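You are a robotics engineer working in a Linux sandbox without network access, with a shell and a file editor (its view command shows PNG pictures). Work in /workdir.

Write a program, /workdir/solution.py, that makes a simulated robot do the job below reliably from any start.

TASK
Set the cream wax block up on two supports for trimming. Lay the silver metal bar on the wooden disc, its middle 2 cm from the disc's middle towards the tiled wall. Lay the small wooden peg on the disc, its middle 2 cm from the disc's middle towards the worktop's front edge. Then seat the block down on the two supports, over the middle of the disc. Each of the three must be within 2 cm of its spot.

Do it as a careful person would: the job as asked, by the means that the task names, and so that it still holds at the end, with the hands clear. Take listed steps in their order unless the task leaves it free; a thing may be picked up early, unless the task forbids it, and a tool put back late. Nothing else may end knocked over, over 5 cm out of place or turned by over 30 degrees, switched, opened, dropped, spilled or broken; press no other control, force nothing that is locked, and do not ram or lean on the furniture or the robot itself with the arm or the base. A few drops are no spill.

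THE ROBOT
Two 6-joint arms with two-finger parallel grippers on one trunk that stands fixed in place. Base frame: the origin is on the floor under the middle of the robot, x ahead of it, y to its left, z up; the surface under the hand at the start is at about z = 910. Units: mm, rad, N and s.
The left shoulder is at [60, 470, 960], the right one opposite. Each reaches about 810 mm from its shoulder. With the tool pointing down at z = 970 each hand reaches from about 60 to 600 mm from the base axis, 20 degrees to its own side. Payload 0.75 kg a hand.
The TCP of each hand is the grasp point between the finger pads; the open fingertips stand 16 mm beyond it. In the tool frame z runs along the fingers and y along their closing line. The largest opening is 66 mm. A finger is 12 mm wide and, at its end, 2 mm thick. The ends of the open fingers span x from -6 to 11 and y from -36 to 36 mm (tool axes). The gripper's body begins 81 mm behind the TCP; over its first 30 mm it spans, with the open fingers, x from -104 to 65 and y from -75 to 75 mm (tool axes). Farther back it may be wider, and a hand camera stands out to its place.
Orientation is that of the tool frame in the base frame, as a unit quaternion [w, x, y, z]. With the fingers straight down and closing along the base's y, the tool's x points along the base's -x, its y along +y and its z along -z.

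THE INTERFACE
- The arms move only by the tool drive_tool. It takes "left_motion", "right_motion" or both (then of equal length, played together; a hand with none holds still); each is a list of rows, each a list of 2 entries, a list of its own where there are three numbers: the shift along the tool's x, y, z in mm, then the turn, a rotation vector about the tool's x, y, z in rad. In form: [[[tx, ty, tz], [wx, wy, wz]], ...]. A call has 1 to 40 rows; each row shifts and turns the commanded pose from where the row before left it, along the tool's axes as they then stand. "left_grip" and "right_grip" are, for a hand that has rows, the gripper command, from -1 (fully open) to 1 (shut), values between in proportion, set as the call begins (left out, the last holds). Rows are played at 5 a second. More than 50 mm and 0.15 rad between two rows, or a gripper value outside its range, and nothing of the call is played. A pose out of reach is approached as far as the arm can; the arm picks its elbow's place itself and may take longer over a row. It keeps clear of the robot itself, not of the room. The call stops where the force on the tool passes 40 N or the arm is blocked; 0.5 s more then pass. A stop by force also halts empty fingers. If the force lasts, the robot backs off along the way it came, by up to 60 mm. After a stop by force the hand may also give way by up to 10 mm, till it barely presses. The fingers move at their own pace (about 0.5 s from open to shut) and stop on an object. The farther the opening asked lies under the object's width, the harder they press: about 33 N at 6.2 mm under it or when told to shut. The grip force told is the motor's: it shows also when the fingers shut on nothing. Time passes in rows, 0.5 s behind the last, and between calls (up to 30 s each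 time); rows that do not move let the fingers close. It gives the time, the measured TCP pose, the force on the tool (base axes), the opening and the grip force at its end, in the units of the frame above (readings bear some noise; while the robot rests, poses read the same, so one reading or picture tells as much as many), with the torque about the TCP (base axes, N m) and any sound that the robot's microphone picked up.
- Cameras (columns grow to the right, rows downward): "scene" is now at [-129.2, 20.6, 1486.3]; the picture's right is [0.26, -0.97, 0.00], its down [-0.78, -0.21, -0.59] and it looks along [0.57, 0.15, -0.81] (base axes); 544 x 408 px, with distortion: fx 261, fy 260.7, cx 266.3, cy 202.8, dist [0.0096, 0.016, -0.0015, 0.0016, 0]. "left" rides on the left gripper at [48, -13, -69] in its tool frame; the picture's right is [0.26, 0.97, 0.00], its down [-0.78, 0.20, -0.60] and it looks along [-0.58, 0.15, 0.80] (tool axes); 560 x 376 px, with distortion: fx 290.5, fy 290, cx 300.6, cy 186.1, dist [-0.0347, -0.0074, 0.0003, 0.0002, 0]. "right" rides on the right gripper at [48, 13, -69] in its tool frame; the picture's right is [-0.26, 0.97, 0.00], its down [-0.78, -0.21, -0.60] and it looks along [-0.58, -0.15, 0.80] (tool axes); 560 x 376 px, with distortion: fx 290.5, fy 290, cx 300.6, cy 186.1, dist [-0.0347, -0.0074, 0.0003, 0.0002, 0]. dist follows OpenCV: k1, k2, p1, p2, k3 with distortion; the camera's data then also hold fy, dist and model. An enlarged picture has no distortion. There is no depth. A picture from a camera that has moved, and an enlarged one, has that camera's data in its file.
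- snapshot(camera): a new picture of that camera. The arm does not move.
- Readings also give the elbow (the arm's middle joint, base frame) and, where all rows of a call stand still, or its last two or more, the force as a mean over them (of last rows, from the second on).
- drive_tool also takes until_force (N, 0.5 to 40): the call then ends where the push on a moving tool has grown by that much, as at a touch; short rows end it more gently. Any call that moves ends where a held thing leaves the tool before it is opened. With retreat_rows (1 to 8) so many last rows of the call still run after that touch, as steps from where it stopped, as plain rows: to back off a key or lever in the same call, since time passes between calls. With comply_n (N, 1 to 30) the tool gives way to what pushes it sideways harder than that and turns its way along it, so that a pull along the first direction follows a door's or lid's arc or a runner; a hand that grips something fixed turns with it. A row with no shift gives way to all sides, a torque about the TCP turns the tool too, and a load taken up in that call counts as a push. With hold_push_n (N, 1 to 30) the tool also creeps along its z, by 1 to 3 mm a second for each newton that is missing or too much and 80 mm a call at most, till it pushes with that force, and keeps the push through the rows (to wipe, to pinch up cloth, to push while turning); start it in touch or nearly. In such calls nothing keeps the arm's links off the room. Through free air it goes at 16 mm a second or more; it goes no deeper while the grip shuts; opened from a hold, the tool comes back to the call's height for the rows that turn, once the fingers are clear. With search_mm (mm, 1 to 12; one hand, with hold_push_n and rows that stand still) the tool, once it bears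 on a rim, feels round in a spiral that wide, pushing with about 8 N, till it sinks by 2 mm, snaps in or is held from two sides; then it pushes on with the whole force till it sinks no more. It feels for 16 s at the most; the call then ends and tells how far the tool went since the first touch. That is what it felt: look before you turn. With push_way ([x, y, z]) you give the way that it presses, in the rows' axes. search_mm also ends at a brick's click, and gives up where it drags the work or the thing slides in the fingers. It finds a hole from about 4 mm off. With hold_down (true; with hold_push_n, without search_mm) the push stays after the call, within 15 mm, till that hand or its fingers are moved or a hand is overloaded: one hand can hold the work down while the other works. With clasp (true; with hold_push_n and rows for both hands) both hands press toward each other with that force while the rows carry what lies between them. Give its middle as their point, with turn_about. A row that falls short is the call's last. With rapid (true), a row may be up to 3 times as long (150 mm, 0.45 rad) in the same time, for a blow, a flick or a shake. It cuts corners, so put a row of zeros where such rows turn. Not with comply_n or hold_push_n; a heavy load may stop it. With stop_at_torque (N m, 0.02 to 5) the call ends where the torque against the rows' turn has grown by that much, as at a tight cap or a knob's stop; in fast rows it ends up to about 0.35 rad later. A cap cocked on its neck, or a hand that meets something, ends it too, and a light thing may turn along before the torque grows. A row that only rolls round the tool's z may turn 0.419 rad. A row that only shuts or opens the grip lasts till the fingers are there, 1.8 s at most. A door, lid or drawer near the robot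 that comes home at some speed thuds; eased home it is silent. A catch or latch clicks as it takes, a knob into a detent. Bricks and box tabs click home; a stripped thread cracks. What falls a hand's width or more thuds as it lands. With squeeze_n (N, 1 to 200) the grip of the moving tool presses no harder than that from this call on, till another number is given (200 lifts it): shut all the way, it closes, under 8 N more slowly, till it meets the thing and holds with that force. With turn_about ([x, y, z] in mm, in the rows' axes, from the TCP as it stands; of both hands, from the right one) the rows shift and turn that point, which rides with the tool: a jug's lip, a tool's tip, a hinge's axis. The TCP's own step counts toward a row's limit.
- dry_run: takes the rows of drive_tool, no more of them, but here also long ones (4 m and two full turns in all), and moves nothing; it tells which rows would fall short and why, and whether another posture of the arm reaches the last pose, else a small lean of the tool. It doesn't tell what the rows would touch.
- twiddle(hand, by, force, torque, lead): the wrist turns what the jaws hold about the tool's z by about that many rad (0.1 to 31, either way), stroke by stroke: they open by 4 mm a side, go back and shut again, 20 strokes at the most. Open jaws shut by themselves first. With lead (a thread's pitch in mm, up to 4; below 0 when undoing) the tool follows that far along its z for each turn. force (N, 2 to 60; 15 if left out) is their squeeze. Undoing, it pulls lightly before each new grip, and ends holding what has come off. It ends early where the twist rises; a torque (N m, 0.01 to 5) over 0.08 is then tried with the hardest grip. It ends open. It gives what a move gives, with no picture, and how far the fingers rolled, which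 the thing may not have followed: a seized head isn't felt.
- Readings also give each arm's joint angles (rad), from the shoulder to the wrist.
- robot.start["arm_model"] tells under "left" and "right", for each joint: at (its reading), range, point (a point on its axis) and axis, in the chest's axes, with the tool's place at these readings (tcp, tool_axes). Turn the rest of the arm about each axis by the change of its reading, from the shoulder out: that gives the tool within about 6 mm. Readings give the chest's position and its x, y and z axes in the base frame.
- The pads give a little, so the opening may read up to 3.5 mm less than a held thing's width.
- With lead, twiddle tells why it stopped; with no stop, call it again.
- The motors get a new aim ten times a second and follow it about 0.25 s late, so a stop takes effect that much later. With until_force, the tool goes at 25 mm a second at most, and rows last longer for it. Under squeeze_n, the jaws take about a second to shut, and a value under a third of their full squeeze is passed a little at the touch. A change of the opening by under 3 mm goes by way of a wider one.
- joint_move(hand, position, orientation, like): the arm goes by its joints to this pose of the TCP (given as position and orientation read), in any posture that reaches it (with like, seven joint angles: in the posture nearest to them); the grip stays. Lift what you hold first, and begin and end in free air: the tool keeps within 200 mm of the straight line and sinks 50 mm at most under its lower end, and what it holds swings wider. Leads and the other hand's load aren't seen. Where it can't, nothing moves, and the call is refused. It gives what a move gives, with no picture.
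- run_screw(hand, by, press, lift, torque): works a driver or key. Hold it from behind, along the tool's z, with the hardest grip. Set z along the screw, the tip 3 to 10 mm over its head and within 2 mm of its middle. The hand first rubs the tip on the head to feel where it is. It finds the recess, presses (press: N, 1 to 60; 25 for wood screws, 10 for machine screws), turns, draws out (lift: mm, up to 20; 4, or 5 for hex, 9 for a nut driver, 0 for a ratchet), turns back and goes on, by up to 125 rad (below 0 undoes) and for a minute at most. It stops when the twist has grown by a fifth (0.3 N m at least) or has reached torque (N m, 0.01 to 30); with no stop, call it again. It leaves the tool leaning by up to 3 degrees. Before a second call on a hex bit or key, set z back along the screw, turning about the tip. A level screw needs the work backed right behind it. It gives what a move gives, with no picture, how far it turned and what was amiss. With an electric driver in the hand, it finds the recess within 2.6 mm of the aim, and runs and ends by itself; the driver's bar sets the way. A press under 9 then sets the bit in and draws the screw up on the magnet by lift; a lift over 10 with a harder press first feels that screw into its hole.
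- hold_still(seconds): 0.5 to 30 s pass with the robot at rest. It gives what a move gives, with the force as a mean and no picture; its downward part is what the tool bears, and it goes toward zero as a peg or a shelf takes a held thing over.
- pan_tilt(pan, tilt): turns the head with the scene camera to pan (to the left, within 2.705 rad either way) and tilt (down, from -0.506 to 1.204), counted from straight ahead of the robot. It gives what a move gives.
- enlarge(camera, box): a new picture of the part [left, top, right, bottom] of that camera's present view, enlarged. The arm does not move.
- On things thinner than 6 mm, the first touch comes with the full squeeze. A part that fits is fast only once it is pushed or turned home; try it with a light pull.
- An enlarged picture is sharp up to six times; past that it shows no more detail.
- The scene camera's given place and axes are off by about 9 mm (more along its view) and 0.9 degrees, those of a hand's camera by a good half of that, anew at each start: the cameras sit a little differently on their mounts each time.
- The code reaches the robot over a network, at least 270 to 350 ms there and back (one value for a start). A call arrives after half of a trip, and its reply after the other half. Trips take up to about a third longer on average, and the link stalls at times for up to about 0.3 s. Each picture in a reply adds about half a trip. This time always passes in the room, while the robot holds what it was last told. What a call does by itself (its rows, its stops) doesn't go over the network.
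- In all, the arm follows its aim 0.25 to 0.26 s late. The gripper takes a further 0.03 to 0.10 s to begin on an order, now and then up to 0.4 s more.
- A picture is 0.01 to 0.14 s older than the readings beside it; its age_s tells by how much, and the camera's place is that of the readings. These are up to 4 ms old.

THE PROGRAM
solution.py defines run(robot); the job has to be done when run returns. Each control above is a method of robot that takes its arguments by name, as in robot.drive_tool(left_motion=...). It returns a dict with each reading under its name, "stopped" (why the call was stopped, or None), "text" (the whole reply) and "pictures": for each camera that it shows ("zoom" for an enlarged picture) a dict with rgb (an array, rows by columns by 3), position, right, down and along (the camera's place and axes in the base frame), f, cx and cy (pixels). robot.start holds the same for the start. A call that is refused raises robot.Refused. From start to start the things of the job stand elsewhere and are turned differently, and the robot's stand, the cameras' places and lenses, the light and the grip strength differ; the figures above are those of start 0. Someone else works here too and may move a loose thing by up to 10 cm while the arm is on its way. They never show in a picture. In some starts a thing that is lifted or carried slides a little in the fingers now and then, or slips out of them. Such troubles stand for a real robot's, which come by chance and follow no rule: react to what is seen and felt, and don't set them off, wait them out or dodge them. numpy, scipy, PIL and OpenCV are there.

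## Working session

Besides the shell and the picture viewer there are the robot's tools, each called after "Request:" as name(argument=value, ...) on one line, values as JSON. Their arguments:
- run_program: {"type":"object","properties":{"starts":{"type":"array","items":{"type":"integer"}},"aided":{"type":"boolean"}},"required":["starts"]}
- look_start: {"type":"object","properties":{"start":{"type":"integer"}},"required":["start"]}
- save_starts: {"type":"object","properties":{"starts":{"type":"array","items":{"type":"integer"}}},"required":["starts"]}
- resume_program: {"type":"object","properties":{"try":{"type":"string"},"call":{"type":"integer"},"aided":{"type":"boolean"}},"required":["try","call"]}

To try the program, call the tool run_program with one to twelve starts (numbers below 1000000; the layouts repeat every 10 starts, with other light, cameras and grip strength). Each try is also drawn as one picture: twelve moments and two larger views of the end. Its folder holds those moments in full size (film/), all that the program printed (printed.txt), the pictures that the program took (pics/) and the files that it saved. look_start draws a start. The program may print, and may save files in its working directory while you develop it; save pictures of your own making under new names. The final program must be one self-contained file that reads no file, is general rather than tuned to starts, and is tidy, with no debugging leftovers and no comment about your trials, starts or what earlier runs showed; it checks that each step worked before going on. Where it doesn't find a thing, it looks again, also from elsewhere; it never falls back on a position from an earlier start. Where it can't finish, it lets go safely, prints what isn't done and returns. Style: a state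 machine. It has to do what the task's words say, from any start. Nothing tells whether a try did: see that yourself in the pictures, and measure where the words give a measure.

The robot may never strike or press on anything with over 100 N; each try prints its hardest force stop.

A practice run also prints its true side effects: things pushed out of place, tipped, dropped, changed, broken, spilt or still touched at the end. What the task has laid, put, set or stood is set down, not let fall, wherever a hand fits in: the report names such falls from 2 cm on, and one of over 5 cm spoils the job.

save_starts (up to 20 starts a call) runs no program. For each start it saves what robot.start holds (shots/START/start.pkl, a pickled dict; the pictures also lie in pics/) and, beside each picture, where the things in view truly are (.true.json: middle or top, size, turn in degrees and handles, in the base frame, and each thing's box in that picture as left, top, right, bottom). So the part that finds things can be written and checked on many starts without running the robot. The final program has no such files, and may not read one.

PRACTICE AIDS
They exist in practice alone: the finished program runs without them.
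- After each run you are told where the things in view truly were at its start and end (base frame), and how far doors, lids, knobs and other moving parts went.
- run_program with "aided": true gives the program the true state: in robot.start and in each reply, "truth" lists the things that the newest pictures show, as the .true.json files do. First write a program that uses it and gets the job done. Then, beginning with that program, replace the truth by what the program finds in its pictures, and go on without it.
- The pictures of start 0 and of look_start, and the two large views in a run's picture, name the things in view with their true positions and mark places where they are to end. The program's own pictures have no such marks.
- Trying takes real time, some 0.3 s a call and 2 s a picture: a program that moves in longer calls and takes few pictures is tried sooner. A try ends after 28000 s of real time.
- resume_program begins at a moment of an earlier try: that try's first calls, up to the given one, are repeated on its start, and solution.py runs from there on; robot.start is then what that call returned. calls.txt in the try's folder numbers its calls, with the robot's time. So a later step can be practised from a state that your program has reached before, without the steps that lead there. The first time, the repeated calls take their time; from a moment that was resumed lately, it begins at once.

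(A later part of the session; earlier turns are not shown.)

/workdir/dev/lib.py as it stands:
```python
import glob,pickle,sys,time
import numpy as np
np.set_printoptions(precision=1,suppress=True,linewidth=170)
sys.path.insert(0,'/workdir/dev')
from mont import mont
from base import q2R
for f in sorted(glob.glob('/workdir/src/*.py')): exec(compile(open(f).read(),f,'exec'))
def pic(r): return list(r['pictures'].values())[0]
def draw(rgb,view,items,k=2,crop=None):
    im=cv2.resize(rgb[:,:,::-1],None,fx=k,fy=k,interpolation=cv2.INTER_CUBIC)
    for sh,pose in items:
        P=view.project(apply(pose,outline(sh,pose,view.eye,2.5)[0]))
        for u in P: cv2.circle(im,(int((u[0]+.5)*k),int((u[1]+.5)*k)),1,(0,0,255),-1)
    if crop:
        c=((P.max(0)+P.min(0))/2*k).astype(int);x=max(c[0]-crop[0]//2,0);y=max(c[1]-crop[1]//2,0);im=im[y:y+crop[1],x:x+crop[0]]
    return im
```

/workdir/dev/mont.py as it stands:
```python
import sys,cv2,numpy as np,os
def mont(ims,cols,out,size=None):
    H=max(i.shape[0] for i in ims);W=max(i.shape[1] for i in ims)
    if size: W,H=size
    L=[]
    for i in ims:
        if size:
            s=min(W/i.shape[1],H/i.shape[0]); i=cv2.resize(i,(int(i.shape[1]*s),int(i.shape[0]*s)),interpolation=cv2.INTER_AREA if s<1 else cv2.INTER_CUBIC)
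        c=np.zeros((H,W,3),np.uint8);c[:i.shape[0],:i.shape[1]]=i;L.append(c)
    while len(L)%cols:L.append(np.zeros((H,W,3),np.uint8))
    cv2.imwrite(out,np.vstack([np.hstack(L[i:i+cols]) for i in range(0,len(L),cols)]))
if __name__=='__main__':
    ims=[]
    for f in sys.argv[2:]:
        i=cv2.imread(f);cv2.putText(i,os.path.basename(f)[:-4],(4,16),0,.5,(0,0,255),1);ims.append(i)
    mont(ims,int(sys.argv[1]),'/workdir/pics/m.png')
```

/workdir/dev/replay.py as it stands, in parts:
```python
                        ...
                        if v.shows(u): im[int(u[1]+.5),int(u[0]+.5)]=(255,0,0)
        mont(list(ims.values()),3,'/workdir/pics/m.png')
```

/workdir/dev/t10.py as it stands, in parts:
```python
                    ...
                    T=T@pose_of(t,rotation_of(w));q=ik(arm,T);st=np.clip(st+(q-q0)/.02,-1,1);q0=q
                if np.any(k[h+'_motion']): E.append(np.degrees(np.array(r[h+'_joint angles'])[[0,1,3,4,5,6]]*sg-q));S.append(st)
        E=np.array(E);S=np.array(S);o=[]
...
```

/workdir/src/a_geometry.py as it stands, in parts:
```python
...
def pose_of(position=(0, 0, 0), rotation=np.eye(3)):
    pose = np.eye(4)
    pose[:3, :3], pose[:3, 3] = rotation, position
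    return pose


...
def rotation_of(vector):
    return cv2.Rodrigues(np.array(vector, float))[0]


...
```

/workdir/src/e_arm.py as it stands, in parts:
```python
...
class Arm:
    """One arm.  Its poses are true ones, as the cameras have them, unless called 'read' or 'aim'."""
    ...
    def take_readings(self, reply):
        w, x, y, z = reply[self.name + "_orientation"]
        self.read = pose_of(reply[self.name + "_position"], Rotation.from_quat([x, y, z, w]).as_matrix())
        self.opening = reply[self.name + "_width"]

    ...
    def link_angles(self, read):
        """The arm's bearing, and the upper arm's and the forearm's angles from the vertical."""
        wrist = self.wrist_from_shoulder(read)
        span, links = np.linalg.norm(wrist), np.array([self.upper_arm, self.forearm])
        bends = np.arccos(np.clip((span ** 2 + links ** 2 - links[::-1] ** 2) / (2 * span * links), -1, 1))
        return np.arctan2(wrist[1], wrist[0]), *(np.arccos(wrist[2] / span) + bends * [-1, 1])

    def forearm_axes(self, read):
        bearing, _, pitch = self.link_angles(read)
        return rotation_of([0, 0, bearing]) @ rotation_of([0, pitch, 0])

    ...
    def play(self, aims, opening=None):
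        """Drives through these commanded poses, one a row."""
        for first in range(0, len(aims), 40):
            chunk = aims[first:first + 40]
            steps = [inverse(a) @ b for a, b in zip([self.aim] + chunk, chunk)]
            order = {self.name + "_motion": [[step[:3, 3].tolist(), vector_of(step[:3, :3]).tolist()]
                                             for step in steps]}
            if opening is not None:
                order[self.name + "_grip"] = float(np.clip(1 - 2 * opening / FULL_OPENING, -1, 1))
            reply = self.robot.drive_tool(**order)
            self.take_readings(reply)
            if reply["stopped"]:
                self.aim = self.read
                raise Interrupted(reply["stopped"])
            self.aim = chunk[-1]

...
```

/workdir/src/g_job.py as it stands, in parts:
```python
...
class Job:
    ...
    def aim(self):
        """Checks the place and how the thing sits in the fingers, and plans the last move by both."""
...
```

Request:
run_program(starts=[21,25,26,27,28,29])

```text
start 21: the program ran to its end; ended at 174 s after 82 calls; force stops 0; side effects: none; picture: runs/008_start21/film.png
truly, at the start (base frame, mm): wick centring bar middle [443.0, -1.0, 916.0], turned 90.0 degrees; large wooden lid middle [646.0, 212.0, 917.0], turned 90.0 degrees; plain wooden peg middle [461.0, 110.0, 915.0], turned 180.0 degrees; soy wax block middle [483.0, 214.0, 924.0], turned 180.0 degrees
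truly, at the end (base frame, mm): wick centring bar middle [665.0, 213.0, 930.0], turned 109.0 degrees; large wooden lid middle [646.0, 212.0, 917.0], turned 90.0 degrees; plain wooden peg middle [630.0, 207.0, 929.0], turned -162.0 degrees; soy wax block middle [645.0, 207.0, 949.0], turned 108.0 degrees; microwave time dial middle [441.0, 672.0, 1007.0], turned to -0.0 degrees (shut 0.0, open 330.0); microwave start button middle [450.0, 650.0, 899.0], slid to -0.0 (shut 0.0, open 2.0); microwave stop button middle [450.0, 694.0, 899.0], slid to -0.0 (shut 0.0, open 2.0); used pitcher middle [671.0, 406.0, 966.0], turned 110.0 degrees
truly, parts that move: microwave time dial turns from 0 (shut) to 330 (open) degrees: -0 at the start, -0 to -0 on the way, -0 at the end; microwave start button slides from 0 (shut) to 2 (open) mm: -0 at the start, -0 to -0 on the way, -0 at the end; microwave stop button slides from 0 (shut) to 2 (open) mm: -0 at the start, -0 to -0 on the way, -0 at the end; wash-up unit cupboard door turns from 0 (shut) to 94 (open) degrees: 0 at the start, 0 to 0 on the way, 0 at the end
Done: the block is seated on the bar and the peg.

start 25: the program ran to its end; ended at 167 s after 81 calls; force stops 0; side effects: none; picture: runs/008_start25/film.png
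truly, at the start (base frame, mm): wick centring bar middle [495.0, -185.0, 918.0], turned 90.0 degrees; large wooden lid middle [438.0, 33.0, 917.0], turned 90.0 degrees; plain wooden peg middle [352.0, -131.0, 915.0], turned 180.0 degrees; soy wax block middle [323.0, 57.0, 924.0], turned 180.0 degrees; used pitcher middle [509.0, 298.0, 966.0], turned 110.0 degrees
truly, at the end (base frame, mm): wick centring bar middle [457.0, 34.0, 930.0], turned 91.0 degrees; large wooden lid middle [438.0, 33.0, 917.0], turned 90.0 degrees; plain wooden peg middle [417.0, 36.0, 929.0], turned -178.0 degrees; soy wax block middle [435.0, 33.0, 949.0], turned 92.0 degrees; microwave time dial middle [441.0, 672.0, 1007.0], turned to -0.0 degrees (shut 0.0, open 330.0); used pitcher middle [509.0, 298.0, 966.0], turned 110.0 degrees; microwave start button middle [450.0, 650.0, 899.0], slid to -0.0 (shut 0.0, open 2.0); microwave stop button middle [450.0, 694.0, 899.0], slid to -0.0 (shut 0.0, open 2.0)
truly, parts that move: microwave time dial turns from 0 (shut) to 330 (open) degrees: -0 at the start, -0 to -0 on the way, -0 at the end; microwave stop button slides from 0 (shut) to 2 (open) mm: -0 at the start, -0 to -0 on the way, -0 at the end; microwave start button slides from 0 (shut) to 2 (open) mm: -0 at the start, -0 to -0 on the way, -0 at the end; tap spout turns from 0 (shut) to 60 (open) degrees: 0 at the start, 0 to 0 on the way, 0 at the end; tap lever turns from 0 (shut) to 40 (open) degrees: -0 at the start, -0 to -0 on the way, -0 at the end
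Done: the block is seated on the bar and the peg.

start 26: the program ran to its end; ended at 180 s after 85 calls; force stops 0; side effects: none; picture: runs/008_start26/film.png
truly, at the start (base frame, mm): wick centring bar middle [375.0, -88.0, 918.0], turned 90.0 degrees; large wooden lid middle [579.0, 127.0, 917.0], turned 90.0 degrees; plain wooden peg middle [302.0, 135.0, 915.0], turned 180.0 degrees; soy wax block middle [452.0, 187.0, 924.0], turned 180.0 degrees; used pitcher middle [509.0, 401.0, 966.0], turned 110.0 degrees
truly, at the end (base frame, mm): wick centring bar middle [597.0, 126.0, 930.0], turned 100.0 degrees; large wooden lid middle [577.0, 127.0, 917.0], turned 90.0 degrees; plain wooden peg middle [556.0, 122.0, 929.0], turned -170.0 degrees; soy wax block middle [575.0, 119.0, 949.0], turned 100.0 degrees; used pitcher middle [509.0, 401.0, 966.0], turned 110.0 degrees; microwave stop button middle [450.0, 794.0, 899.0], slid to -0.0 (shut 0.0, open 2.0)
truly, parts that move: microwave stop button slides from 0 (shut) to 2 (open) mm: -0 at the start, -0 to -0 on the way, -0 at the end
Done: the block is seated on the bar and the peg.

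start 27: the program ran to its end; ended at 166 s after 83 calls; force stops 0; side effects: none; picture: runs/008_start27/film.png
truly, at the start (base frame, mm): wick centring bar middle [314.0, -221.0, 916.0], turned 90.0 degrees; large wooden lid middle [572.0, -151.0, 917.0], turned 90.0 degrees; plain wooden peg middle [466.0, -182.0, 915.0], turned -180.0 degrees; soy wax block middle [317.0, -27.0, 924.0], turned -180.0 degrees; used pitcher middle [509.0, 239.0, 966.0], turned 110.0 degrees
truly, at the end (base frame, mm): wick centring bar middle [588.0, -151.0, 930.0], turned 85.0 degrees; large wooden lid middle [566.0, -150.0, 917.0], turned 90.0 degrees; plain wooden peg middle [547.0, -149.0, 929.0], turned 176.0 degrees; soy wax block middle [564.0, -147.0, 949.0], turned -95.0 degrees; microwave time dial middle [440.0, 472.0, 1007.0], turned to -0.0 degrees (shut 0.0, open 330.0); microwave start button middle [450.0, 450.0, 899.0], slid to -0.0 (shut 0.0, open 2.0); microwave stop button middle [450.0, 494.0, 899.0], slid to -0.0 (shut 0.0, open 2.0); microwave door middle [466.0, 716.0, 1001.0], turned to 0.0 degrees (shut 0.0, open 100.0); used pitcher middle [509.0, 239.0, 966.0], turned 110.0 degrees
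truly, parts that move: microwave time dial turns from 0 (shut) to 330 (open) degrees: -0 at the start, -0 to -0 on the way, -0 at the end; microwave door turns from 0 (shut) to 100 (open) degrees: 0 at the start, 0 to 0 on the way, 0 at the end; microwave start button slides from 0 (shut) to 2 (open) mm: -0 at the start, -0 to -0 on the way, -0 at the end; microwave stop button slides from 0 (shut) to 2 (open) mm: -0 at the start, -0 to -0 on the way, -0 at the end; wash-up unit cupboard door turns from 0 (shut) to 94 (open) degrees: 0 at the start, 0 to 0 on the way, 0 at the end
Done: the block is seated on the bar and the peg.

start 28: the program ran to its end; ended at 162 s after 82 calls; force stops 0; side effects: none; picture: runs/008_start28/film.png
truly, at the start (base frame, mm): wick centring bar middle [390.0, -58.0, 916.0], turned 90.0 degrees; large wooden lid middle [516.0, 117.0, 917.0], turned 90.0 degrees; plain wooden peg middle [391.0, 207.0, 915.0], turned 180.0 degrees; soy wax block middle [464.0, 283.0, 924.0], turned 180.0 degrees; used pitcher middle [509.0, 469.0, 966.0], turned 110.0 degrees
truly, at the end (base frame, mm): wick centring bar middle [534.0, 118.0, 930.0], turned 96.0 degrees; large wooden lid middle [511.0, 117.0, 917.0], turned 91.0 degrees; plain wooden peg middle [492.0, 115.0, 929.0], turned -174.0 degrees; soy wax block middle [508.0, 114.0, 949.0], turned 96.0 degrees; used pitcher middle [509.0, 469.0, 966.0], turned 110.0 degrees; microwave time dial middle [441.0, 672.0, 1007.0], turned to -0.0 degrees (shut 0.0, open 330.0); microwave start button middle [450.0, 650.0, 899.0], slid to -0.0 (shut 0.0, open 2.0); microwave stop button middle [450.0, 694.0, 899.0], slid to -0.0 (shut 0.0, open 2.0)
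truly, parts that move: microwave time dial turns from 0 (shut) to 330 (open) degrees: -0 at the start, -0 to -0 on the way, -0 at the end; microwave start button slides from 0 (shut) to 2 (open) mm: -0 at the start, -0 to -0 on the way, -0 at the end; microwave stop button slides from 0 (shut) to 2 (open) mm: -0 at the start, -0 to -0 on the way, -0 at the end; wash-up unit cupboard door turns from 0 (shut) to 94 (open) degrees: 0 at the start, 0 to 0 on the way, 0 at the end
Done: the block is seated on the bar and the peg.

start 29: the program ran to its end; ended at 175 s after 90 calls; force stops 0; side effects: none; picture: runs/008_start29/film.png
truly, at the start (base frame, mm): wick centring bar middle [558.0, -105.0, 916.0], turned 90.0 degrees; large wooden lid middle [482.0, 48.0, 917.0], turned 90.0 degrees; plain wooden peg middle [434.0, -135.0, 915.0], turned 180.0 degrees; soy wax block middle [515.0, 203.0, 924.0], turned 180.0 degrees; used pitcher middle [606.0, 356.0, 966.0], turned 110.0 degrees
truly, at the end (base frame, mm): wick centring bar middle [497.0, 49.0, 930.0], turned 96.0 degrees; large wooden lid middle [481.0, 48.0, 917.0], turned 90.0 degrees; plain wooden peg middle [458.0, 47.0, 929.0], turned -174.0 degrees; soy wax block middle [479.0, 44.0, 950.0], turned 95.0 degrees; microwave start button middle [450.0, 600.0, 899.0], slid to -0.0 (shut 0.0, open 2.0); used pitcher middle [606.0, 356.0, 966.0], turned 110.0 degrees
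truly, parts that move: microwave start button slides from 0 (shut) to 2 (open) mm: -0 at the start, -0 to -0 on the way, -0 at the end; microwave stop button slides from 0 (shut) to 2 (open) mm: -0 at the start, -0 to -0 on the way, -0 at the end; microwave time dial turns from 0 (shut) to 330 (open) degrees: -0 at the start, -0 to -0 on the way, -0 at the end
Done: the block is seated on the bar and the peg.
```

```bash
cd /workdir && for s in 27 28 26; do python3 dev/replay.py runs/008_start$s -v > /tmp/r$s.txt & done; wait; sed -n '13,68p' /tmp/r27.txt | grep -v ' choose\|look ' | cut -c1-130; echo; sed -n '13,68p' /tmp/r28.txt | grep -v ' choose\|look ' | cut -c1-130; echo; tail -19 /tmp/r26.txt | cut -c1-130
```

```text
18 t30 approach bar right pick [318.9 -265.9 930.9] (h89 l22 r-0) place [591.7 -196.3 945.9] (h85 l22 r-6) aside=False
    19 r n24 [319.8 -298.7 985.0] (h89 l22 r-1) lag [1.2 -0.9 6.1] w 66.0 F [0.7, 1.7, 6.8]
    21 confirm bar [320.7 -223.3 910.1] yaw 90 tilt 3 d [-0.0 -1.4 0.1] sup 0.90 shown 1.00 like 1.00
21 t58 grasp 
    22 r n7 [320.1 -266.7 945.9] (h91 l21 r3) lag [-1.0 -2.2 0.5] w 46.0 F [-11.8, -6.8, -3.4]
    23 confirm bar [320.6 -223.4 910.1] yaw 90 tilt 3 d [-0.1 0.1 -0.0] sup 0.93 shown 1.00 like 0.91
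    24 r n3 [326.4 -262.4 936.2] (h90 l22 r2) lag [3.0 0.9 5.6] w 46.0 F [1.5, 0.8, 6.3]
    25 r n1 [325.7 -262.6 931.4] (h90 l22 r2) lag [2.3 0.7 5.8] w 46.0 F [2.0, 1.4, 7.2]
    26 r n2 [325.9 -262.4 930.5] (h90 l22 r2) lag [2.5 0.9 4.9] w 21.2 F [-1.7, -1.9, 5.0]
26 t66 lift 
    27 r n5 [326.1 -261.8 943.8] (h90 l23 r0) lag [0.9 0.5 -4.2] w 21.2 F [10.1, 6.2, -2.3]
    28 r n3 [324.9 -263.3 977.5] (h90 l22 r2) lag [-1.0 -0.9 0.3] w 21.2 F [-11.0, -6.4, -5.5]
28 t70 carry 
    29 r n17 [589.8 -194.4 977.2] (h85 l22 r-5) lag [-1.9 1.9 -1.1] w 21.2 F [-28.4, -11.9, -7.2]
29 t74 aim 
    31 fit_held bar [591.2 -159.5 959.1] yaw 89 tilt 5 d [1.7 0.7 1.7] sup 0.93 shown 0.79 like 0.98
    31 aim disc [577.7 -153.2 910.0] yaw 0 tilt 0 d [0.0 0.0 -0.0] sup 1.00 shown 0.77 like 1.00
31 t74 set_down [592.0 -194.8 944.5] (h85 l23 r-6)
    32 r n6 [596.6 -195.4 959.0] (h85 l23 r-6) lag [2.3 0.5 5.4] w 21.2 F [6.2, 2.9, 7.2]
    33 r n1 [591.4 -195.3 945.6] (h85 l22 r-5) lag [1.8 -0.0 -8.0] w 21.2 F [24.6, 10.0, 8.4]
    34 r n1 [592.2 -194.8 945.6] (h84 l23 r-6) lag [2.1 -0.1 -5.9] w 21.2 F [25.7, 10.3, 9.7]
    35 r n2 [592.2 -194.5 945.6] (h84 l23 r-6) lag [2.1 0.2 -2.4] w 21.2 F [25.3, 10.0, 9.2]
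    36 r n2 [592.0 -194.3 945.2] (h85 l23 r-7) lag [1.9 0.4 -2.8] w 34.0 F [24.3, 9.0, 10.0]
    37 r n5 [590.4 -194.5 978.9] (h84 l25 r-9) lag [1.0 0.5 -25.7] w 34.2 F [0.3, 0.0, -7.9]
    38 r n23 [270.3 -463.0 1108.0] (h2 l1 r5) lag [3.7 0.1 -0.1] w 34.2 F [11.5, 1.2, 6.5]
38 t89 check 
    39 confirm disc [574.8 -152.8 910.0] yaw 0 tilt 0 d [-2.8 0.4 -0.0] sup 1.00 shown 0.81 like 0.96
    39 confirm bar [596.4 -154.5 924.0] yaw 85 tilt 0 d [-0.9 1.8 -0.0] sup 0.98 shown 1.00 like 0.82
39 t89 approach peg right pick [471.7 -184.7 930.9] (h90 l22 r0) place [553.8 -152.7 945.1] (h85 l22 r-3) aside=False
    40 r n24 [473.3 -217.2 985.1] (h90 l22 r-0) lag [1.5 -0.6 6.2] w 66.0 F [4.0, 0.5, 6.0]
    42 confirm peg [472.1 -184.1 909.7] yaw 90 tilt 1 d [0.0 -0.4 -0.3] sup 1.00 shown 1.00 like 1.00
42 t95 grasp 
    43 r n6 [472.0 -184.5 947.7] (h90 l22 r-0) lag [0.8 -1.0 5.6] w 34.0 F [-2.5, -1.1, 4.1]
    44 confirm peg [472.1 -183.8 909.7] yaw 90 tilt 1 d [0.2 -0.0 -0.0] sup 1.00 shown 1.00 like 1.00
    45 r n4 [473.9 -182.5 931.2] (h90 l22 r-1) lag [2.0 0.5 6.0] w 34.0 F [2.8, 0.8, 5.1]
    46 r n2 [473.3 -182.6 929.5] (h90 l22 r-1) lag [1.4 0.4 4.3] w 9.0 F [11.5, 5.6, 11.3]
46 t103 lift 
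    47 r n5 [474.3 -181.9 940.2] (h90 l23 r-2) lag [0.9 0.3 -15.2] w 9.0 F [12.8, 6.3, -2.4]
    48 r n2 [472.4 -182.9 966.4] (h90 l21 r1) lag [-0.9 -0.3 -10.2] w 9.0 F [-8.8, -4.6, -7.5]
    49 r n1 [472.9 -182.2 974.7] (h90 l21 r1) lag [-0.4 0.4 -12.0] w 9.0 F [-6.0, -2.8, -8.0]
49 t107 carry 
    50 r n6 [552.3 -152.5 976.0] (h86 l22 r-2) lag [-1.4 0.2 -0.7] w 9.0 F [-26.2, -13.5, -8.1]
50 t109 aim 
    52 fit_held peg [552.0 -154.7 956.0] yaw 88 tilt 4 d [1.0 -0.4 0.7] sup 0.87 shown 0.63 like 0.99
    52 aim disc [575.0 -152.7 910.0] yaw 0 tilt 0 d [0.1 0.0 -0.0] sup 1.00 shown 0.73 like 0.99
    52 aim bar [597.7 -154.5 924.0] yaw 87 tilt 0 d [0.1 -1.2 -0.0] sup 0.94 shown 0.62 like 0.90
52 t109 set_down [552.9 -150.4 945.1] (h85 l18 r-6)
    53 r n5 [556.0 -149.7 957.7] (h85 l19 r-7) lag [1.6 0.6 4.4] w 9.0 F [7.1, 3.7, 7.6]
    54 r n1 [553.0 -150.3 949.8] (h85 l18 r-6) lag [1.7 0.6 -3.5] w 9.0 F [13.1, 7.7, 5.2]

18 t28 approach bar left pick [403.3 -23.2 930.9] (h-90 l22 r0) place [546.4 151.7 944.9] (h-85 l22 r-0) aside=False
    19 l n26 [404.8 9.0 985.4] (h-90 l22 r1) lag [1.2 0.3 6.5] w 66.1 F [3.1, -2.1, 6.9]
    21 confirm bar [403.7 -66.2 909.4] yaw 90 tilt 2 d [-0.3 -0.7 -0.6] sup 0.92 shown 1.00 like 1.00
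21 t56 grasp 
    22 l n6 [401.1 -21.3 944.5] (h-91 l21 r1) lag [-1.2 3.3 0.4] w 45.8 F [-14.4, 19.2, -2.7]
    23 confirm bar [403.6 -66.4 909.4] yaw 89 tilt 2 d [-0.3 0.0 -0.0] sup 0.90 shown 1.00 like 0.68
    24 l n1 [403.8 -25.7 945.4] (h-91 l22 r1) lag [-0.5 2.0 1.0] w 45.8 F [-16.1, 20.0, -4.6]
    25 l n3 [405.4 -26.0 935.0] (h-91 l22 r2) lag [1.5 -0.2 5.6] w 45.8 F [3.5, -5.2, 7.1]
    26 l n1 [406.0 -26.4 931.2] (h-91 l22 r2) lag [2.1 -0.6 6.5] w 45.8 F [2.2, -3.6, 6.2]
    27 l n2 [402.1 -27.7 929.9] (h-90 l22 r1) lag [-1.8 -1.9 5.2] w 21.3 F [-8.9, 8.8, 1.7]
27 t65 lift 
    28 l n5 [403.8 -26.3 934.2] (h-91 l22 r2) lag [-0.8 0.3 -24.9] w 21.3 F [4.3, -4.5, -7.3]
    29 l n2 [402.5 -26.2 967.2] (h-90 l22 r1) lag [0.4 1.5 -9.8] w 21.3 F [-10.6, 13.5, -7.5]
    30 l n1 [402.1 -26.0 976.8] (h-90 l22 r1) lag [0.0 1.7 -10.0] w 21.3 F [-10.8, 14.0, -7.8]
30 t69 carry 
    31 l n15 [545.2 151.7 978.1] (h-85 l22 r-0) lag [-1.2 0.0 1.1] w 21.0 F [-24.1, 11.4, -6.7]
31 t73 aim 
    33 fit_held bar [551.5 112.9 955.4] yaw -84 tilt 4 d [-0.3 0.7 0.7] sup 0.95 shown 0.78 like 0.92
    33 aim disc [530.2 108.2 910.0] yaw -0 tilt 0 d [-0.0 -0.2 0.0] sup 1.00 shown 0.79 like 1.00
33 t73 set_down [546.5 149.8 942.8] (h-85 l25 r0)
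    34 l n5 [548.6 149.1 943.5] (h-85 l25 r-0) lag [1.0 -0.2 -6.4] w 21.0 F [21.6, -10.4, 6.8]
    35 l n1 [548.2 149.3 943.5] (h-85 l26 r1) lag [2.6 -0.8 -4.7] w 21.0 F [22.7, -10.6, 7.9]
    36 l n2 [548.0 149.4 943.5] (h-85 l26 r1) lag [2.4 -0.7 -1.2] w 21.0 F [21.9, -9.3, 8.7]
    37 l n2 [547.9 149.7 943.3] (h-85 l26 r1) lag [2.3 -0.4 -1.4] w 33.9 F [19.7, -8.2, 7.8]
    38 l n5 [546.0 150.8 980.9] (h-85 l27 r4) lag [1.5 0.2 -18.5] w 33.9 F [21.4, -9.4, 2.2]
    39 l n25 [277.3 447.7 1098.2] (h4 l-1 r0) lag [2.7 -1.0 -1.4] w 33.9 F [9.7, -0.5, 3.2]
39 t88 check 
    40 confirm disc [526.6 108.0 910.0] yaw -0 tilt 0 d [-3.5 -0.3 0.0] sup 1.00 shown 0.82 like 0.96
    40 confirm bar [548.1 109.0 924.0] yaw -84 tilt 0 d [-0.7 -3.4 -0.0] sup 0.97 shown 1.00 like 0.79
40 t88 approach peg left pick [405.9 196.7 929.7] (h-91 l8 r0) place [506.0 104.2 943.9] (h-84 l8 r3) aside=False
    41 l n25 [407.1 217.9 984.8] (h-90 l9 r1) lag [1.0 -0.3 7.1] w 66.1 F [1.9, -0.5, 6.4]
    43 confirm peg [406.2 199.2 910.1] yaw 90 tilt 2 d [-0.1 -0.3 0.1] sup 1.00 shown 1.00 like 1.00
43 t94 grasp 
    44 l n6 [405.6 195.2 947.2] (h-91 l8 r2) lag [1.5 -0.9 6.9] w 33.9 F [0.9, -0.8, 6.3]
    45 confirm peg [406.2 199.3 910.0] yaw 90 tilt 2 d [0.1 0.0 -0.0] sup 1.00 shown 1.00 like 1.00
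    46 l n4 [404.8 195.8 930.6] (h-90 l8 r3) lag [1.0 -1.1 7.0] w 33.9 F [2.1, -2.6, 5.6]
    47 l n2 [404.9 195.6 929.7] (h-90 l8 r3) lag [1.1 -1.3 6.1] w 8.8 F [2.5, -0.6, 8.4]
47 t102 lift 
    48 l n5 [404.8 195.3 939.5] (h-90 l8 r4) lag [-0.2 -0.7 -11.0] w 8.8 F [9.9, -6.8, -1.9]
    49 l n3 [403.4 196.2 963.2] (h-91 l7 r1) lag [-1.5 0.6 -12.9] w 8.8 F [-0.9, 0.2, -8.5]
    50 l n2 [403.0 195.8 975.1] (h-91 l7 r1) lag [-1.9 0.2 -13.9] w 8.8 F [-0.1, -0.4, -9.0]
50 t106 carry 
    51 l n9 [505.2 104.9 976.7] (h-85 l8 r3) lag [-0.8 0.7 0.8] w 8.8 F [-21.9, 17.5, -8.2]
51 t109 aim 
    53 fit_held peg [505.6 106.2 957.6] yaw -84 tilt 3 d [0.8 -0.1 1.6] sup 0.98 shown 0.66 like 1.00
    53 aim disc [526.7 108.1 910.0] yaw -0 tilt 0 d [0.1 0.0 0.0] sup 1.00 shown 0.68 like 1.00
    53 aim bar [548.0 109.1 924.0] yaw -84 tilt 0 d [-0.1 -0.1 -0.0] sup 0.98 shown 0.65 like 0.78
53 t109 set_down [506.0 104.0 943.2] (h-84 l7 r3)
    54 l n5 [507.7 102.4 958.3] (h-84 l8 r3) lag [0.9 -0.6 7.4] w 8.8 F [3.5, -2.1, 7.2]

    76 aim disc [580.4 131.4 910.0] yaw 0 tilt 0 d [0.1 -0.1 0.0] sup 1.00 shown 0.60 like 1.00
    76 aim bar [600.7 131.6 924.0] yaw -80 tilt 0 d [0.2 0.3 -0.0] sup 1.00 shown 0.25 like 0.75
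    76 aim peg [559.3 128.0 924.0] yaw -83 tilt 0 d [0.0 1.3 -0.0] sup 0.91 shown 0.56 like 1.00
76 t162 set_down [575.6 123.5 959.4] (h-79 l29 r6)
    77 l n3 [575.3 125.5 968.8] (h-79 l29 r6) lag [-3.4 2.2 -1.3] w 55.6 F [-15.4, 7.6, -2.3]
    78 l n4 [578.9 122.8 963.3] (h-79 l30 r7) lag [-0.2 1.5 3.7] w 55.6 F [6.7, -3.2, 7.3]
    79 l n2 [579.1 122.7 960.2] (h-79 l30 r7) lag [0.0 1.4 4.1] w 55.6 F [8.7, -4.4, 8.7]
    80 l n2 [579.8 121.9 958.7] (h-78 l30 r7) lag [0.7 0.6 6.1] w 55.6 F [12.5, -4.4, 10.8]
    81 l n2 [579.8 121.1 958.8] (h-78 l30 r7) lag [0.7 -0.2 9.7] w 55.4 F [4.5, -0.2, 9.5]
    82 l n2 [579.6 121.0 954.4] (h-79 l30 r7) lag [0.5 -0.3 5.3] w 66.0 F [3.0, -1.2, 5.6]
    83 l n5 [577.8 123.0 986.3] (h-79 l32 r9) lag [0.6 0.7 -20.5] w 66.0 F [23.7, -11.7, 1.6]
    84 l n23 [264.8 461.9 1095.0] (h-1 l2 r2) lag [2.6 1.0 -0.7] w 66.0 F [11.5, -3.1, 7.3]
84 t180 check 
    85 confirm disc [580.3 131.3 910.0] yaw 0 tilt 0 d [0.0 -0.2 -0.0] sup 1.00 shown 0.62 like 0.89
    85 confirm block [579.0 124.0 935.3] yaw -79 tilt 2 d [-0.1 -2.9 0.0] sup 0.93 shown 1.00 like 0.97
    85 confirm bar [600.1 131.3 924.0] yaw -79 tilt 0 d [0.3 -0.3 -0.0] sup 1.00 shown 0.32 like 0.75
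    85 confirm peg [559.1 126.6 924.0] yaw -80 tilt 0 d [1.3 0.9 0.0] sup 0.95 shown 0.49 like 1.00
85 t180 choose disc[580.3 131.3 910.0]0 pitcher[517.0 379.6 910.0]-0 bar[600.1 131.3 924.0]-79 peg[559.1 126.6 924.0]-80 block[579
Done: the block is seated on the bar and the peg.
```

```bash
cd /workdir && cat > dev/t8.py <<'EOF'
from lib import *
import matplotlib; matplotlib.use('Agg'); import matplotlib.pyplot as plt
def joints(a,T):
    b,u,f=a.link_angles(T); m=a.forearm_axes(T).T@T[:3,:3]
    return np.array([b,u,f-u,np.arctan2(m[1,2],m[0,2]),np.arccos(m[2,2]),np.arctan2(m[2,1],-m[2,0])])
runs=['008_start21','008_start26','008_start27','008_start28','007_start24']
fig,ax=plt.subplots(len(runs),6,figsize=(18,11))
for k,d in enumerate(runs):
    log=pickle.load(open('/workdir/runs/%s/log.pkl'%d,'rb'))
    class R: start=log[0][2]
    arms={n:Arm(R,n) for n in('left','right')};rows={'left':[],'right':[]}
    for n,kw,r in log[1:]:
        if n!='drive_tool':continue
        nm='left' if 'left_motion' in kw else 'right';a=arms[nm]
        q0=joints(a,a.read)
        for t,w in kw[nm+'_motion']:
            prev=a.aim; a.aim=a.aim@pose_of(t,rotation_of(w))
        a.take_readings(r)
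        if r['stopped']: a.aim=a.read;continue
        q=joints(a,a.read);c=joints(a,a.aim)
        rows[nm].append(np.r_[q-c,q-q0,len(kw[nm+'_motion']),np.linalg.norm(a.read[:3,3]-a.shoulder),c-joints(a,prev)])
        if len(rows[nm])==8: print(np.round(q,3).tolist(),r[nm+'_joint angles'])
    X=np.array(max(rows.values(),key=len))
    for j in range(6):
        moved=np.abs(X[:,6+j])>0.004
        ax[k,j].scatter(X[moved,13],X[moved,j],c=np.where(X[moved,14+j]>0,'r','b'),s=14)
        ax[k,j].scatter(X[~moved,13],X[~moved,j],c='0.7',s=6);ax[k,j].grid();ax[k,j].set_title('%s j%d'%(d,j),fontsize=8)
plt.tight_layout();plt.savefig('/workdir/pics/m.png',dpi=85)
EOF
cd dev && python3 t8.py
```

```text
Traceback (most recent call last):
  File "/workdir/dev/t8.py", line 2, in <module>
    import matplotlib; matplotlib.use('Agg'); import matplotlib.pyplot as plt
    ^^^^^^^^^^^^^^^^^
ModuleNotFoundError: No module named 'matplotlib'
```

View /workdir/pics/m.png

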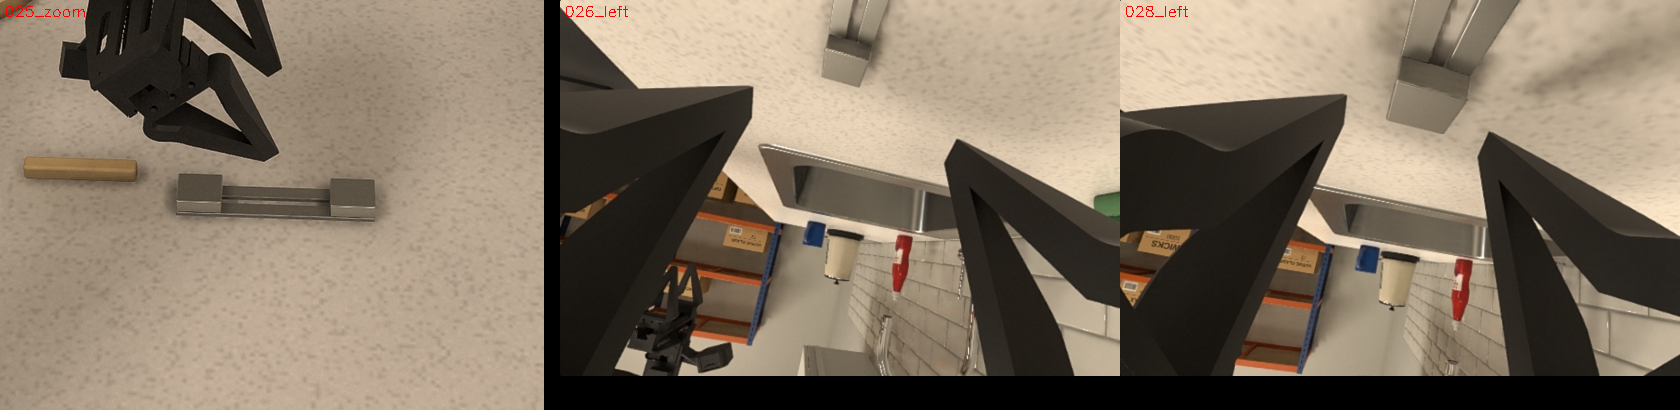

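```bash
cd /workdir/dev && python3 - <<'EOF'
s=open('t8.py').read()
s=s.replace("import matplotlib; matplotlib.use('Agg'); import matplotlib.pyplot as plt\n","").replace("fig,ax=plt.subplots(len(runs),6,figsize=(18,11))","ims=[]")
s=s[:s.index("        ax[k,j].scatter(X[moved")]+'''        im=np.full((200,280,3),255,np.uint8)
        for v in np.arange(-.05,.051,.01): cv2.line(im,(0,int(100-v*1900)),(280,int(100-v*1900)),(120,)*3 if abs(v)<1e-6 else (225,)*3)
        for x,m in zip(X,moved): cv2.circle(im,(int((x[13]-220)*.55),int(100-x[j]*1900)),3 if m else 1,((0,0,255) if x[14+j]>0 else (255,0,0)) if m else (90,90,90),-1)
        cv2.putText(im,'%s j%d'%(d,j),(3,12),0,.4,(0,0,0));cv2.rectangle(im,(0,0),(279,199),(0,0,0));ims.append(im)
mont(ims,6,'/workdir/pics/m.png')
'''
open('t8.py','w').write(s)
EOF
python3 t8.py
```

```text
[-0.818, 0.959, 0.788, -0.486, 0.932, 1.032] [0.819, 0.763, 0.0, 0.984, 0.483, 0.932, -1.031]
[-0.928, 0.812, 0.975, -0.341, 0.904, 0.765] [0.929, 0.618, 0.0, 1.168, 0.339, 0.908, -0.764]
[0.501, 0.142, 1.946, 0.349, 0.972, -1.262] [0.501, -0.054, 0.0, 2.142, 0.347, 0.974, -1.262]
[-0.886, 0.85, 0.879, -0.273, 1.108, 0.855] [0.887, 0.654, 0.0, 1.073, 0.272, 1.112, -0.855]
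[-0.79, 1.074, 0.506, -0.309, 1.067, 0.823] [0.791, 0.881, 0.0, 0.696, 0.309, 1.073, -0.822]
```

View /workdir/pics/m.png

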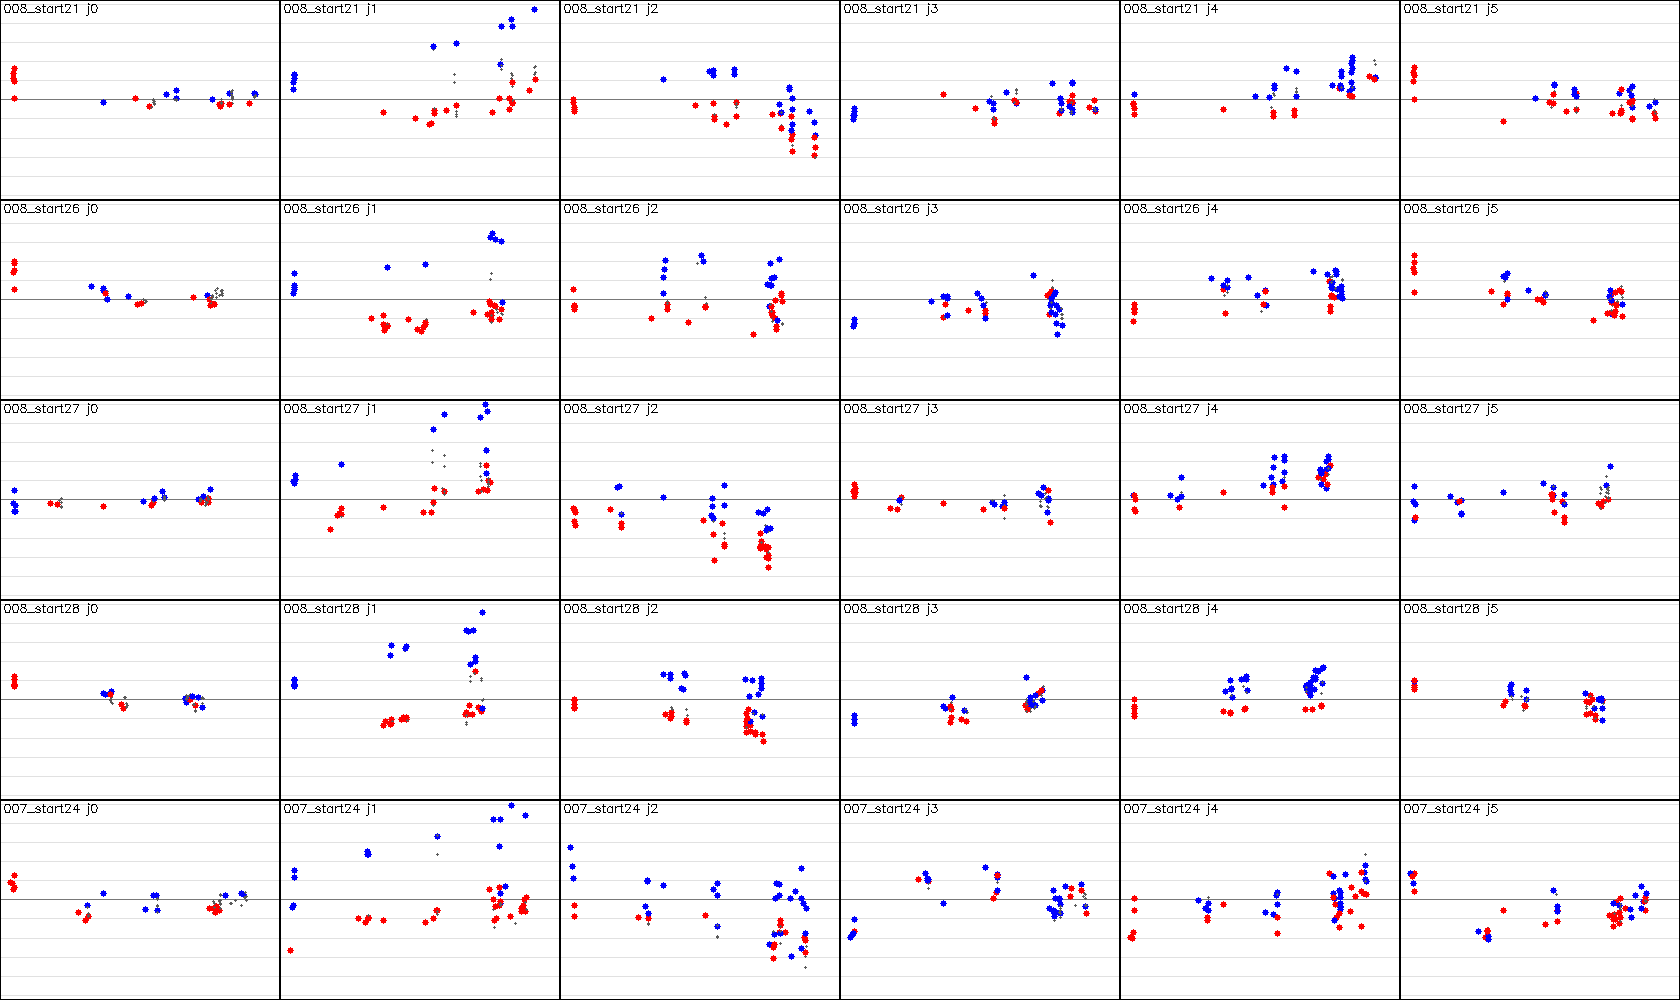

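```bash
cd /workdir && ls runs && cat src/e_arm.py
```

```text
002_start7
003_start0
004_start1
004_start13
004_start17
004_start4
004_start5
004_start9
005_start1
006_start0
007_start21
007_start22
007_start23
007_start24
008_start21
008_start25
008_start26
008_start27
008_start28
008_start29
# ---------------------------------------------------------------- the arms

FULL_OPENING = 66.0
FINGERS_DOWN = np.diag([-1.0, 1.0, -1.0])
SHOULDER_SLACK = 0.045    # rad that friction swallows when the shoulder turns from down to up


class Interrupted(Exception):
    """A move ended early."""


def attitude(heading, lean=0.0, roll=0.0):
    """The tool pointing down, its camera facing the heading, its fingers leaning that way."""
    return turn("z", heading) @ turn("x", roll) @ turn("y", -lean) @ FINGERS_DOWN


class Arm:
    """One arm.  Its poses are true ones, as the cameras have them, unless called 'read' or 'aim'."""

    def __init__(self, robot, name):
        self.robot, self.name = robot, name
        model = robot.start["arm_model"][name]
        _, shoulder, _, elbow, _, wrist, _ = np.array(model["point"])
        self.shoulder = shoulder + robot.start["chest position"]
        self.upper_arm, self.forearm, self.hand = (
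            np.linalg.norm(link) for link in (elbow - shoulder, wrist - elbow, model["tcp"] - wrist))
        self.ranges = np.array(model["range"])
        self.side = np.sign(self.shoulder[1])
        self.error = np.zeros(6)    # from the read pose to the true one
        self.take_readings(robot.start)
        self.aim = self.read        # the commanded pose
        self.given_mount = None
        self.mount = None

    def take_readings(self, reply):
        w, x, y, z = reply[self.name + "_orientation"]
        self.read = pose_of(reply[self.name + "_position"], Rotation.from_quat([x, y, z, w]).as_matrix())
        self.opening = reply[self.name + "_width"]

    @property
    def pose(self):
        return nudged(self.read, self.error)

    @property
    def rest_pose(self):
        return nudged(pose_of(self.shoulder + [200, -10 * self.side, 140], attitude(0)), self.error)

    # -- kinematics, of poses as they are read

    def wrist_from_shoulder(self, read):
        return read[:3, 3] - self.hand * read[:3, 2] - self.shoulder

    def spare_reach(self, read):
        return self.upper_arm + self.forearm - np.linalg.norm(self.wrist_from_shoulder(read))

    def pulled_in(self, read, spare):
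        """The pose, drawn level towards the shoulder till the arm has that much reach to spare."""
        wrist = self.wrist_from_shoulder(read)
        limit = np.sqrt((self.upper_arm + self.forearm - spare) ** 2 - wrist[2] ** 2)
        return shifted(read, wrist * [1, 1, 0] * min(limit / np.hypot(*wrist[:2]) - 1, 0))

    def link_angles(self, read):
        """The arm's bearing, and the upper arm's and the forearm's angles from the vertical."""
        wrist = self.wrist_from_shoulder(read)
        span, links = np.linalg.norm(wrist), np.array([self.upper_arm, self.forearm])
        bends = np.arccos(np.clip((span ** 2 + links ** 2 - links[::-1] ** 2) / (2 * span * links), -1, 1))
        return np.arctan2(wrist[1], wrist[0]), *(np.arccos(wrist[2] / span) + bends * [-1, 1])

    def forearm_axes(self, read):
        bearing, _, pitch = self.link_angles(read)
        return rotation_of([0, 0, bearing]) @ rotation_of([0, pitch, 0])

    def swung_up(self, read, angle):
        """The pose, with the shoulder alone turned upward by the angle."""
        axis = unit(np.cross(self.wrist_from_shoulder(read), UP))
        return pose_of(self.shoulder, rotation_of(axis * angle)) @ shifted(read, -self.shoulder)

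    def wrist_angles(self, read):
        """The sizes of the last three joints' angles."""
        m = self.forearm_axes(read).T @ read[:3, :3]
        return np.abs([np.arctan2(m[1, 2], m[0, 2]), np.arccos(np.clip(m[2, 2], -1, 1)),
                       np.arctan2(m[2, 1], -m[2, 0])])

    def between(self, start, end, shares):
        """Poses on a straight line.  The hand turns the way round that its wrist allows."""
        ends = []
        for pose in (start, end):
            heading, roll, pitch = Rotation.from_matrix(pose[:3, :3] @ FINGERS_DOWN).as_euler("ZXY", True)
            wrist = self.wrist_from_shoulder(pose)
            outward = np.degrees(np.arctan2(wrist[1], wrist[0]))
            ends.append(np.r_[pose[:3, 3], outward + (heading - outward + 180) % 360 - 180, -pitch, roll])
        mixes = [ends[0] + share * (ends[1] - ends[0]) for share in shares]
        return [pose_of(mix[:3], attitude(*mix[3:])) for mix in mixes]

    # -- moving

    def play(self, aims, opening=None):
        """Drives through these commanded poses, one a row."""
        for first in range(0, len(aims), 40):
            chunk = aims[first:first + 40]
            steps = [inverse(a) @ b for a, b in zip([self.aim] + chunk, chunk)]
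            order = {self.name + "_motion": [[step[:3, 3].tolist(), vector_of(step[:3, :3]).tolist()]
                                             for step in steps]}
            if opening is not None:
                order[self.name + "_grip"] = float(np.clip(1 - 2 * opening / FULL_OPENING, -1, 1))
            reply = self.robot.drive_tool(**order)
            self.take_readings(reply)
            if reply["stopped"]:
                self.aim = self.read
                raise Interrupted(reply["stopped"])
            self.aim = chunk[-1]

    def glide(self, start, end, speed):
        """Commanded poses that ease from one to the other at this top speed (mm/s)."""
        probe = step_between(*self.between(start, end, (0.45, 0.55))) * 10
        rows = 1.5 * max(np.linalg.norm(probe[:3]) * 5 / speed, np.linalg.norm(probe[3:]) / 0.11)
        time = np.linspace(0, 1, int(rows) + 2)[1:]
        return [self.pulled_in(aim, 2.5) for aim in self.between(start, end, time ** 2 * (3 - 2 * time))]

    def aims_through(self, poses, speed):
        aims = [self.aim]
        for pose in poses:
            aims += self.glide(aims[-1], nudged(pose, -self.error), speed)
        return aims[1:]

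    def move(self, poses, speed=200.0, opening=None):
        """Passes through the poses, without making up for the soft joints' lag."""
        self.play(self.aims_through(poses, speed), opening)

    def move_without_sag(self, poses, speed):
        """Passes through the poses, leading the shoulder wherever it has to turn upward."""
        aims = self.aims_through(poses, speed)
        rising = np.diff([self.link_angles(aim)[1] for aim in aims + aims[-1:]]) < 0
        self.play([self.swung_up(aim, 0.75 * SHOULDER_SLACK * lead) for aim, lead in zip(aims, rising)])

    def close_in(self, pose, speed=60.0, opening=None):
        """Moves the commanded pose by what the hand still lacks to this pose."""
        self.play(self.glide(self.aim, nudged(self.aim, step_between(self.pose, pose)), speed), opening)

    def step(self, shift, speed=60.0):
        self.play(self.glide(self.aim, shifted(self.aim, shift), speed))

    def swing_up(self, height):
        """Lifts the hand by the shoulder alone, so that it leaves without a swerve."""
        angle = SHOULDER_SLACK + height / np.linalg.norm(self.aim[:3, 3] - self.shoulder)
        self.play([self.swung_up(self.aim, angle * share) for share in np.linspace(0.2, 1, 5)])

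    def rise_to(self, pose):
        """Goes to a higher pose, and makes up for what the soft joints fall short of it."""
        self.move_without_sag([pose], speed=80)
        for _ in range(2):
            if self.pose[2, 3] < pose[2, 3] - 6:
                self.step(UP * (pose[2, 3] - self.pose[2, 3]), speed=80)

    def grip(self, opening):
        self.play([self.aim] * 2, opening)

    # -- seeing

    def look(self, worktop):
        """Takes a picture and corrects the hand's pose by it.  Gives the view and its matches."""
        if self.given_mount is None:
            self.take_readings(self.robot.hold_still(seconds=0.5))
        view = View(self.robot.snapshot(camera=self.name)["pictures"][self.name])
        if self.given_mount is None:
            self.given_mount = inverse(self.read) @ view.pose
        self.read = view.pose @ inverse(self.given_mount)
        if self.mount is None:
            self.mount = camera_mount(view, self.given_mount, self.opening)
        if self.mount is None:
            return view, None
        view.pose = self.pose @ self.mount
        matches = worktop.locate(view)
        self.error = step_between(self.read, view.pose @ inverse(self.mount))
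        return view, matches
```

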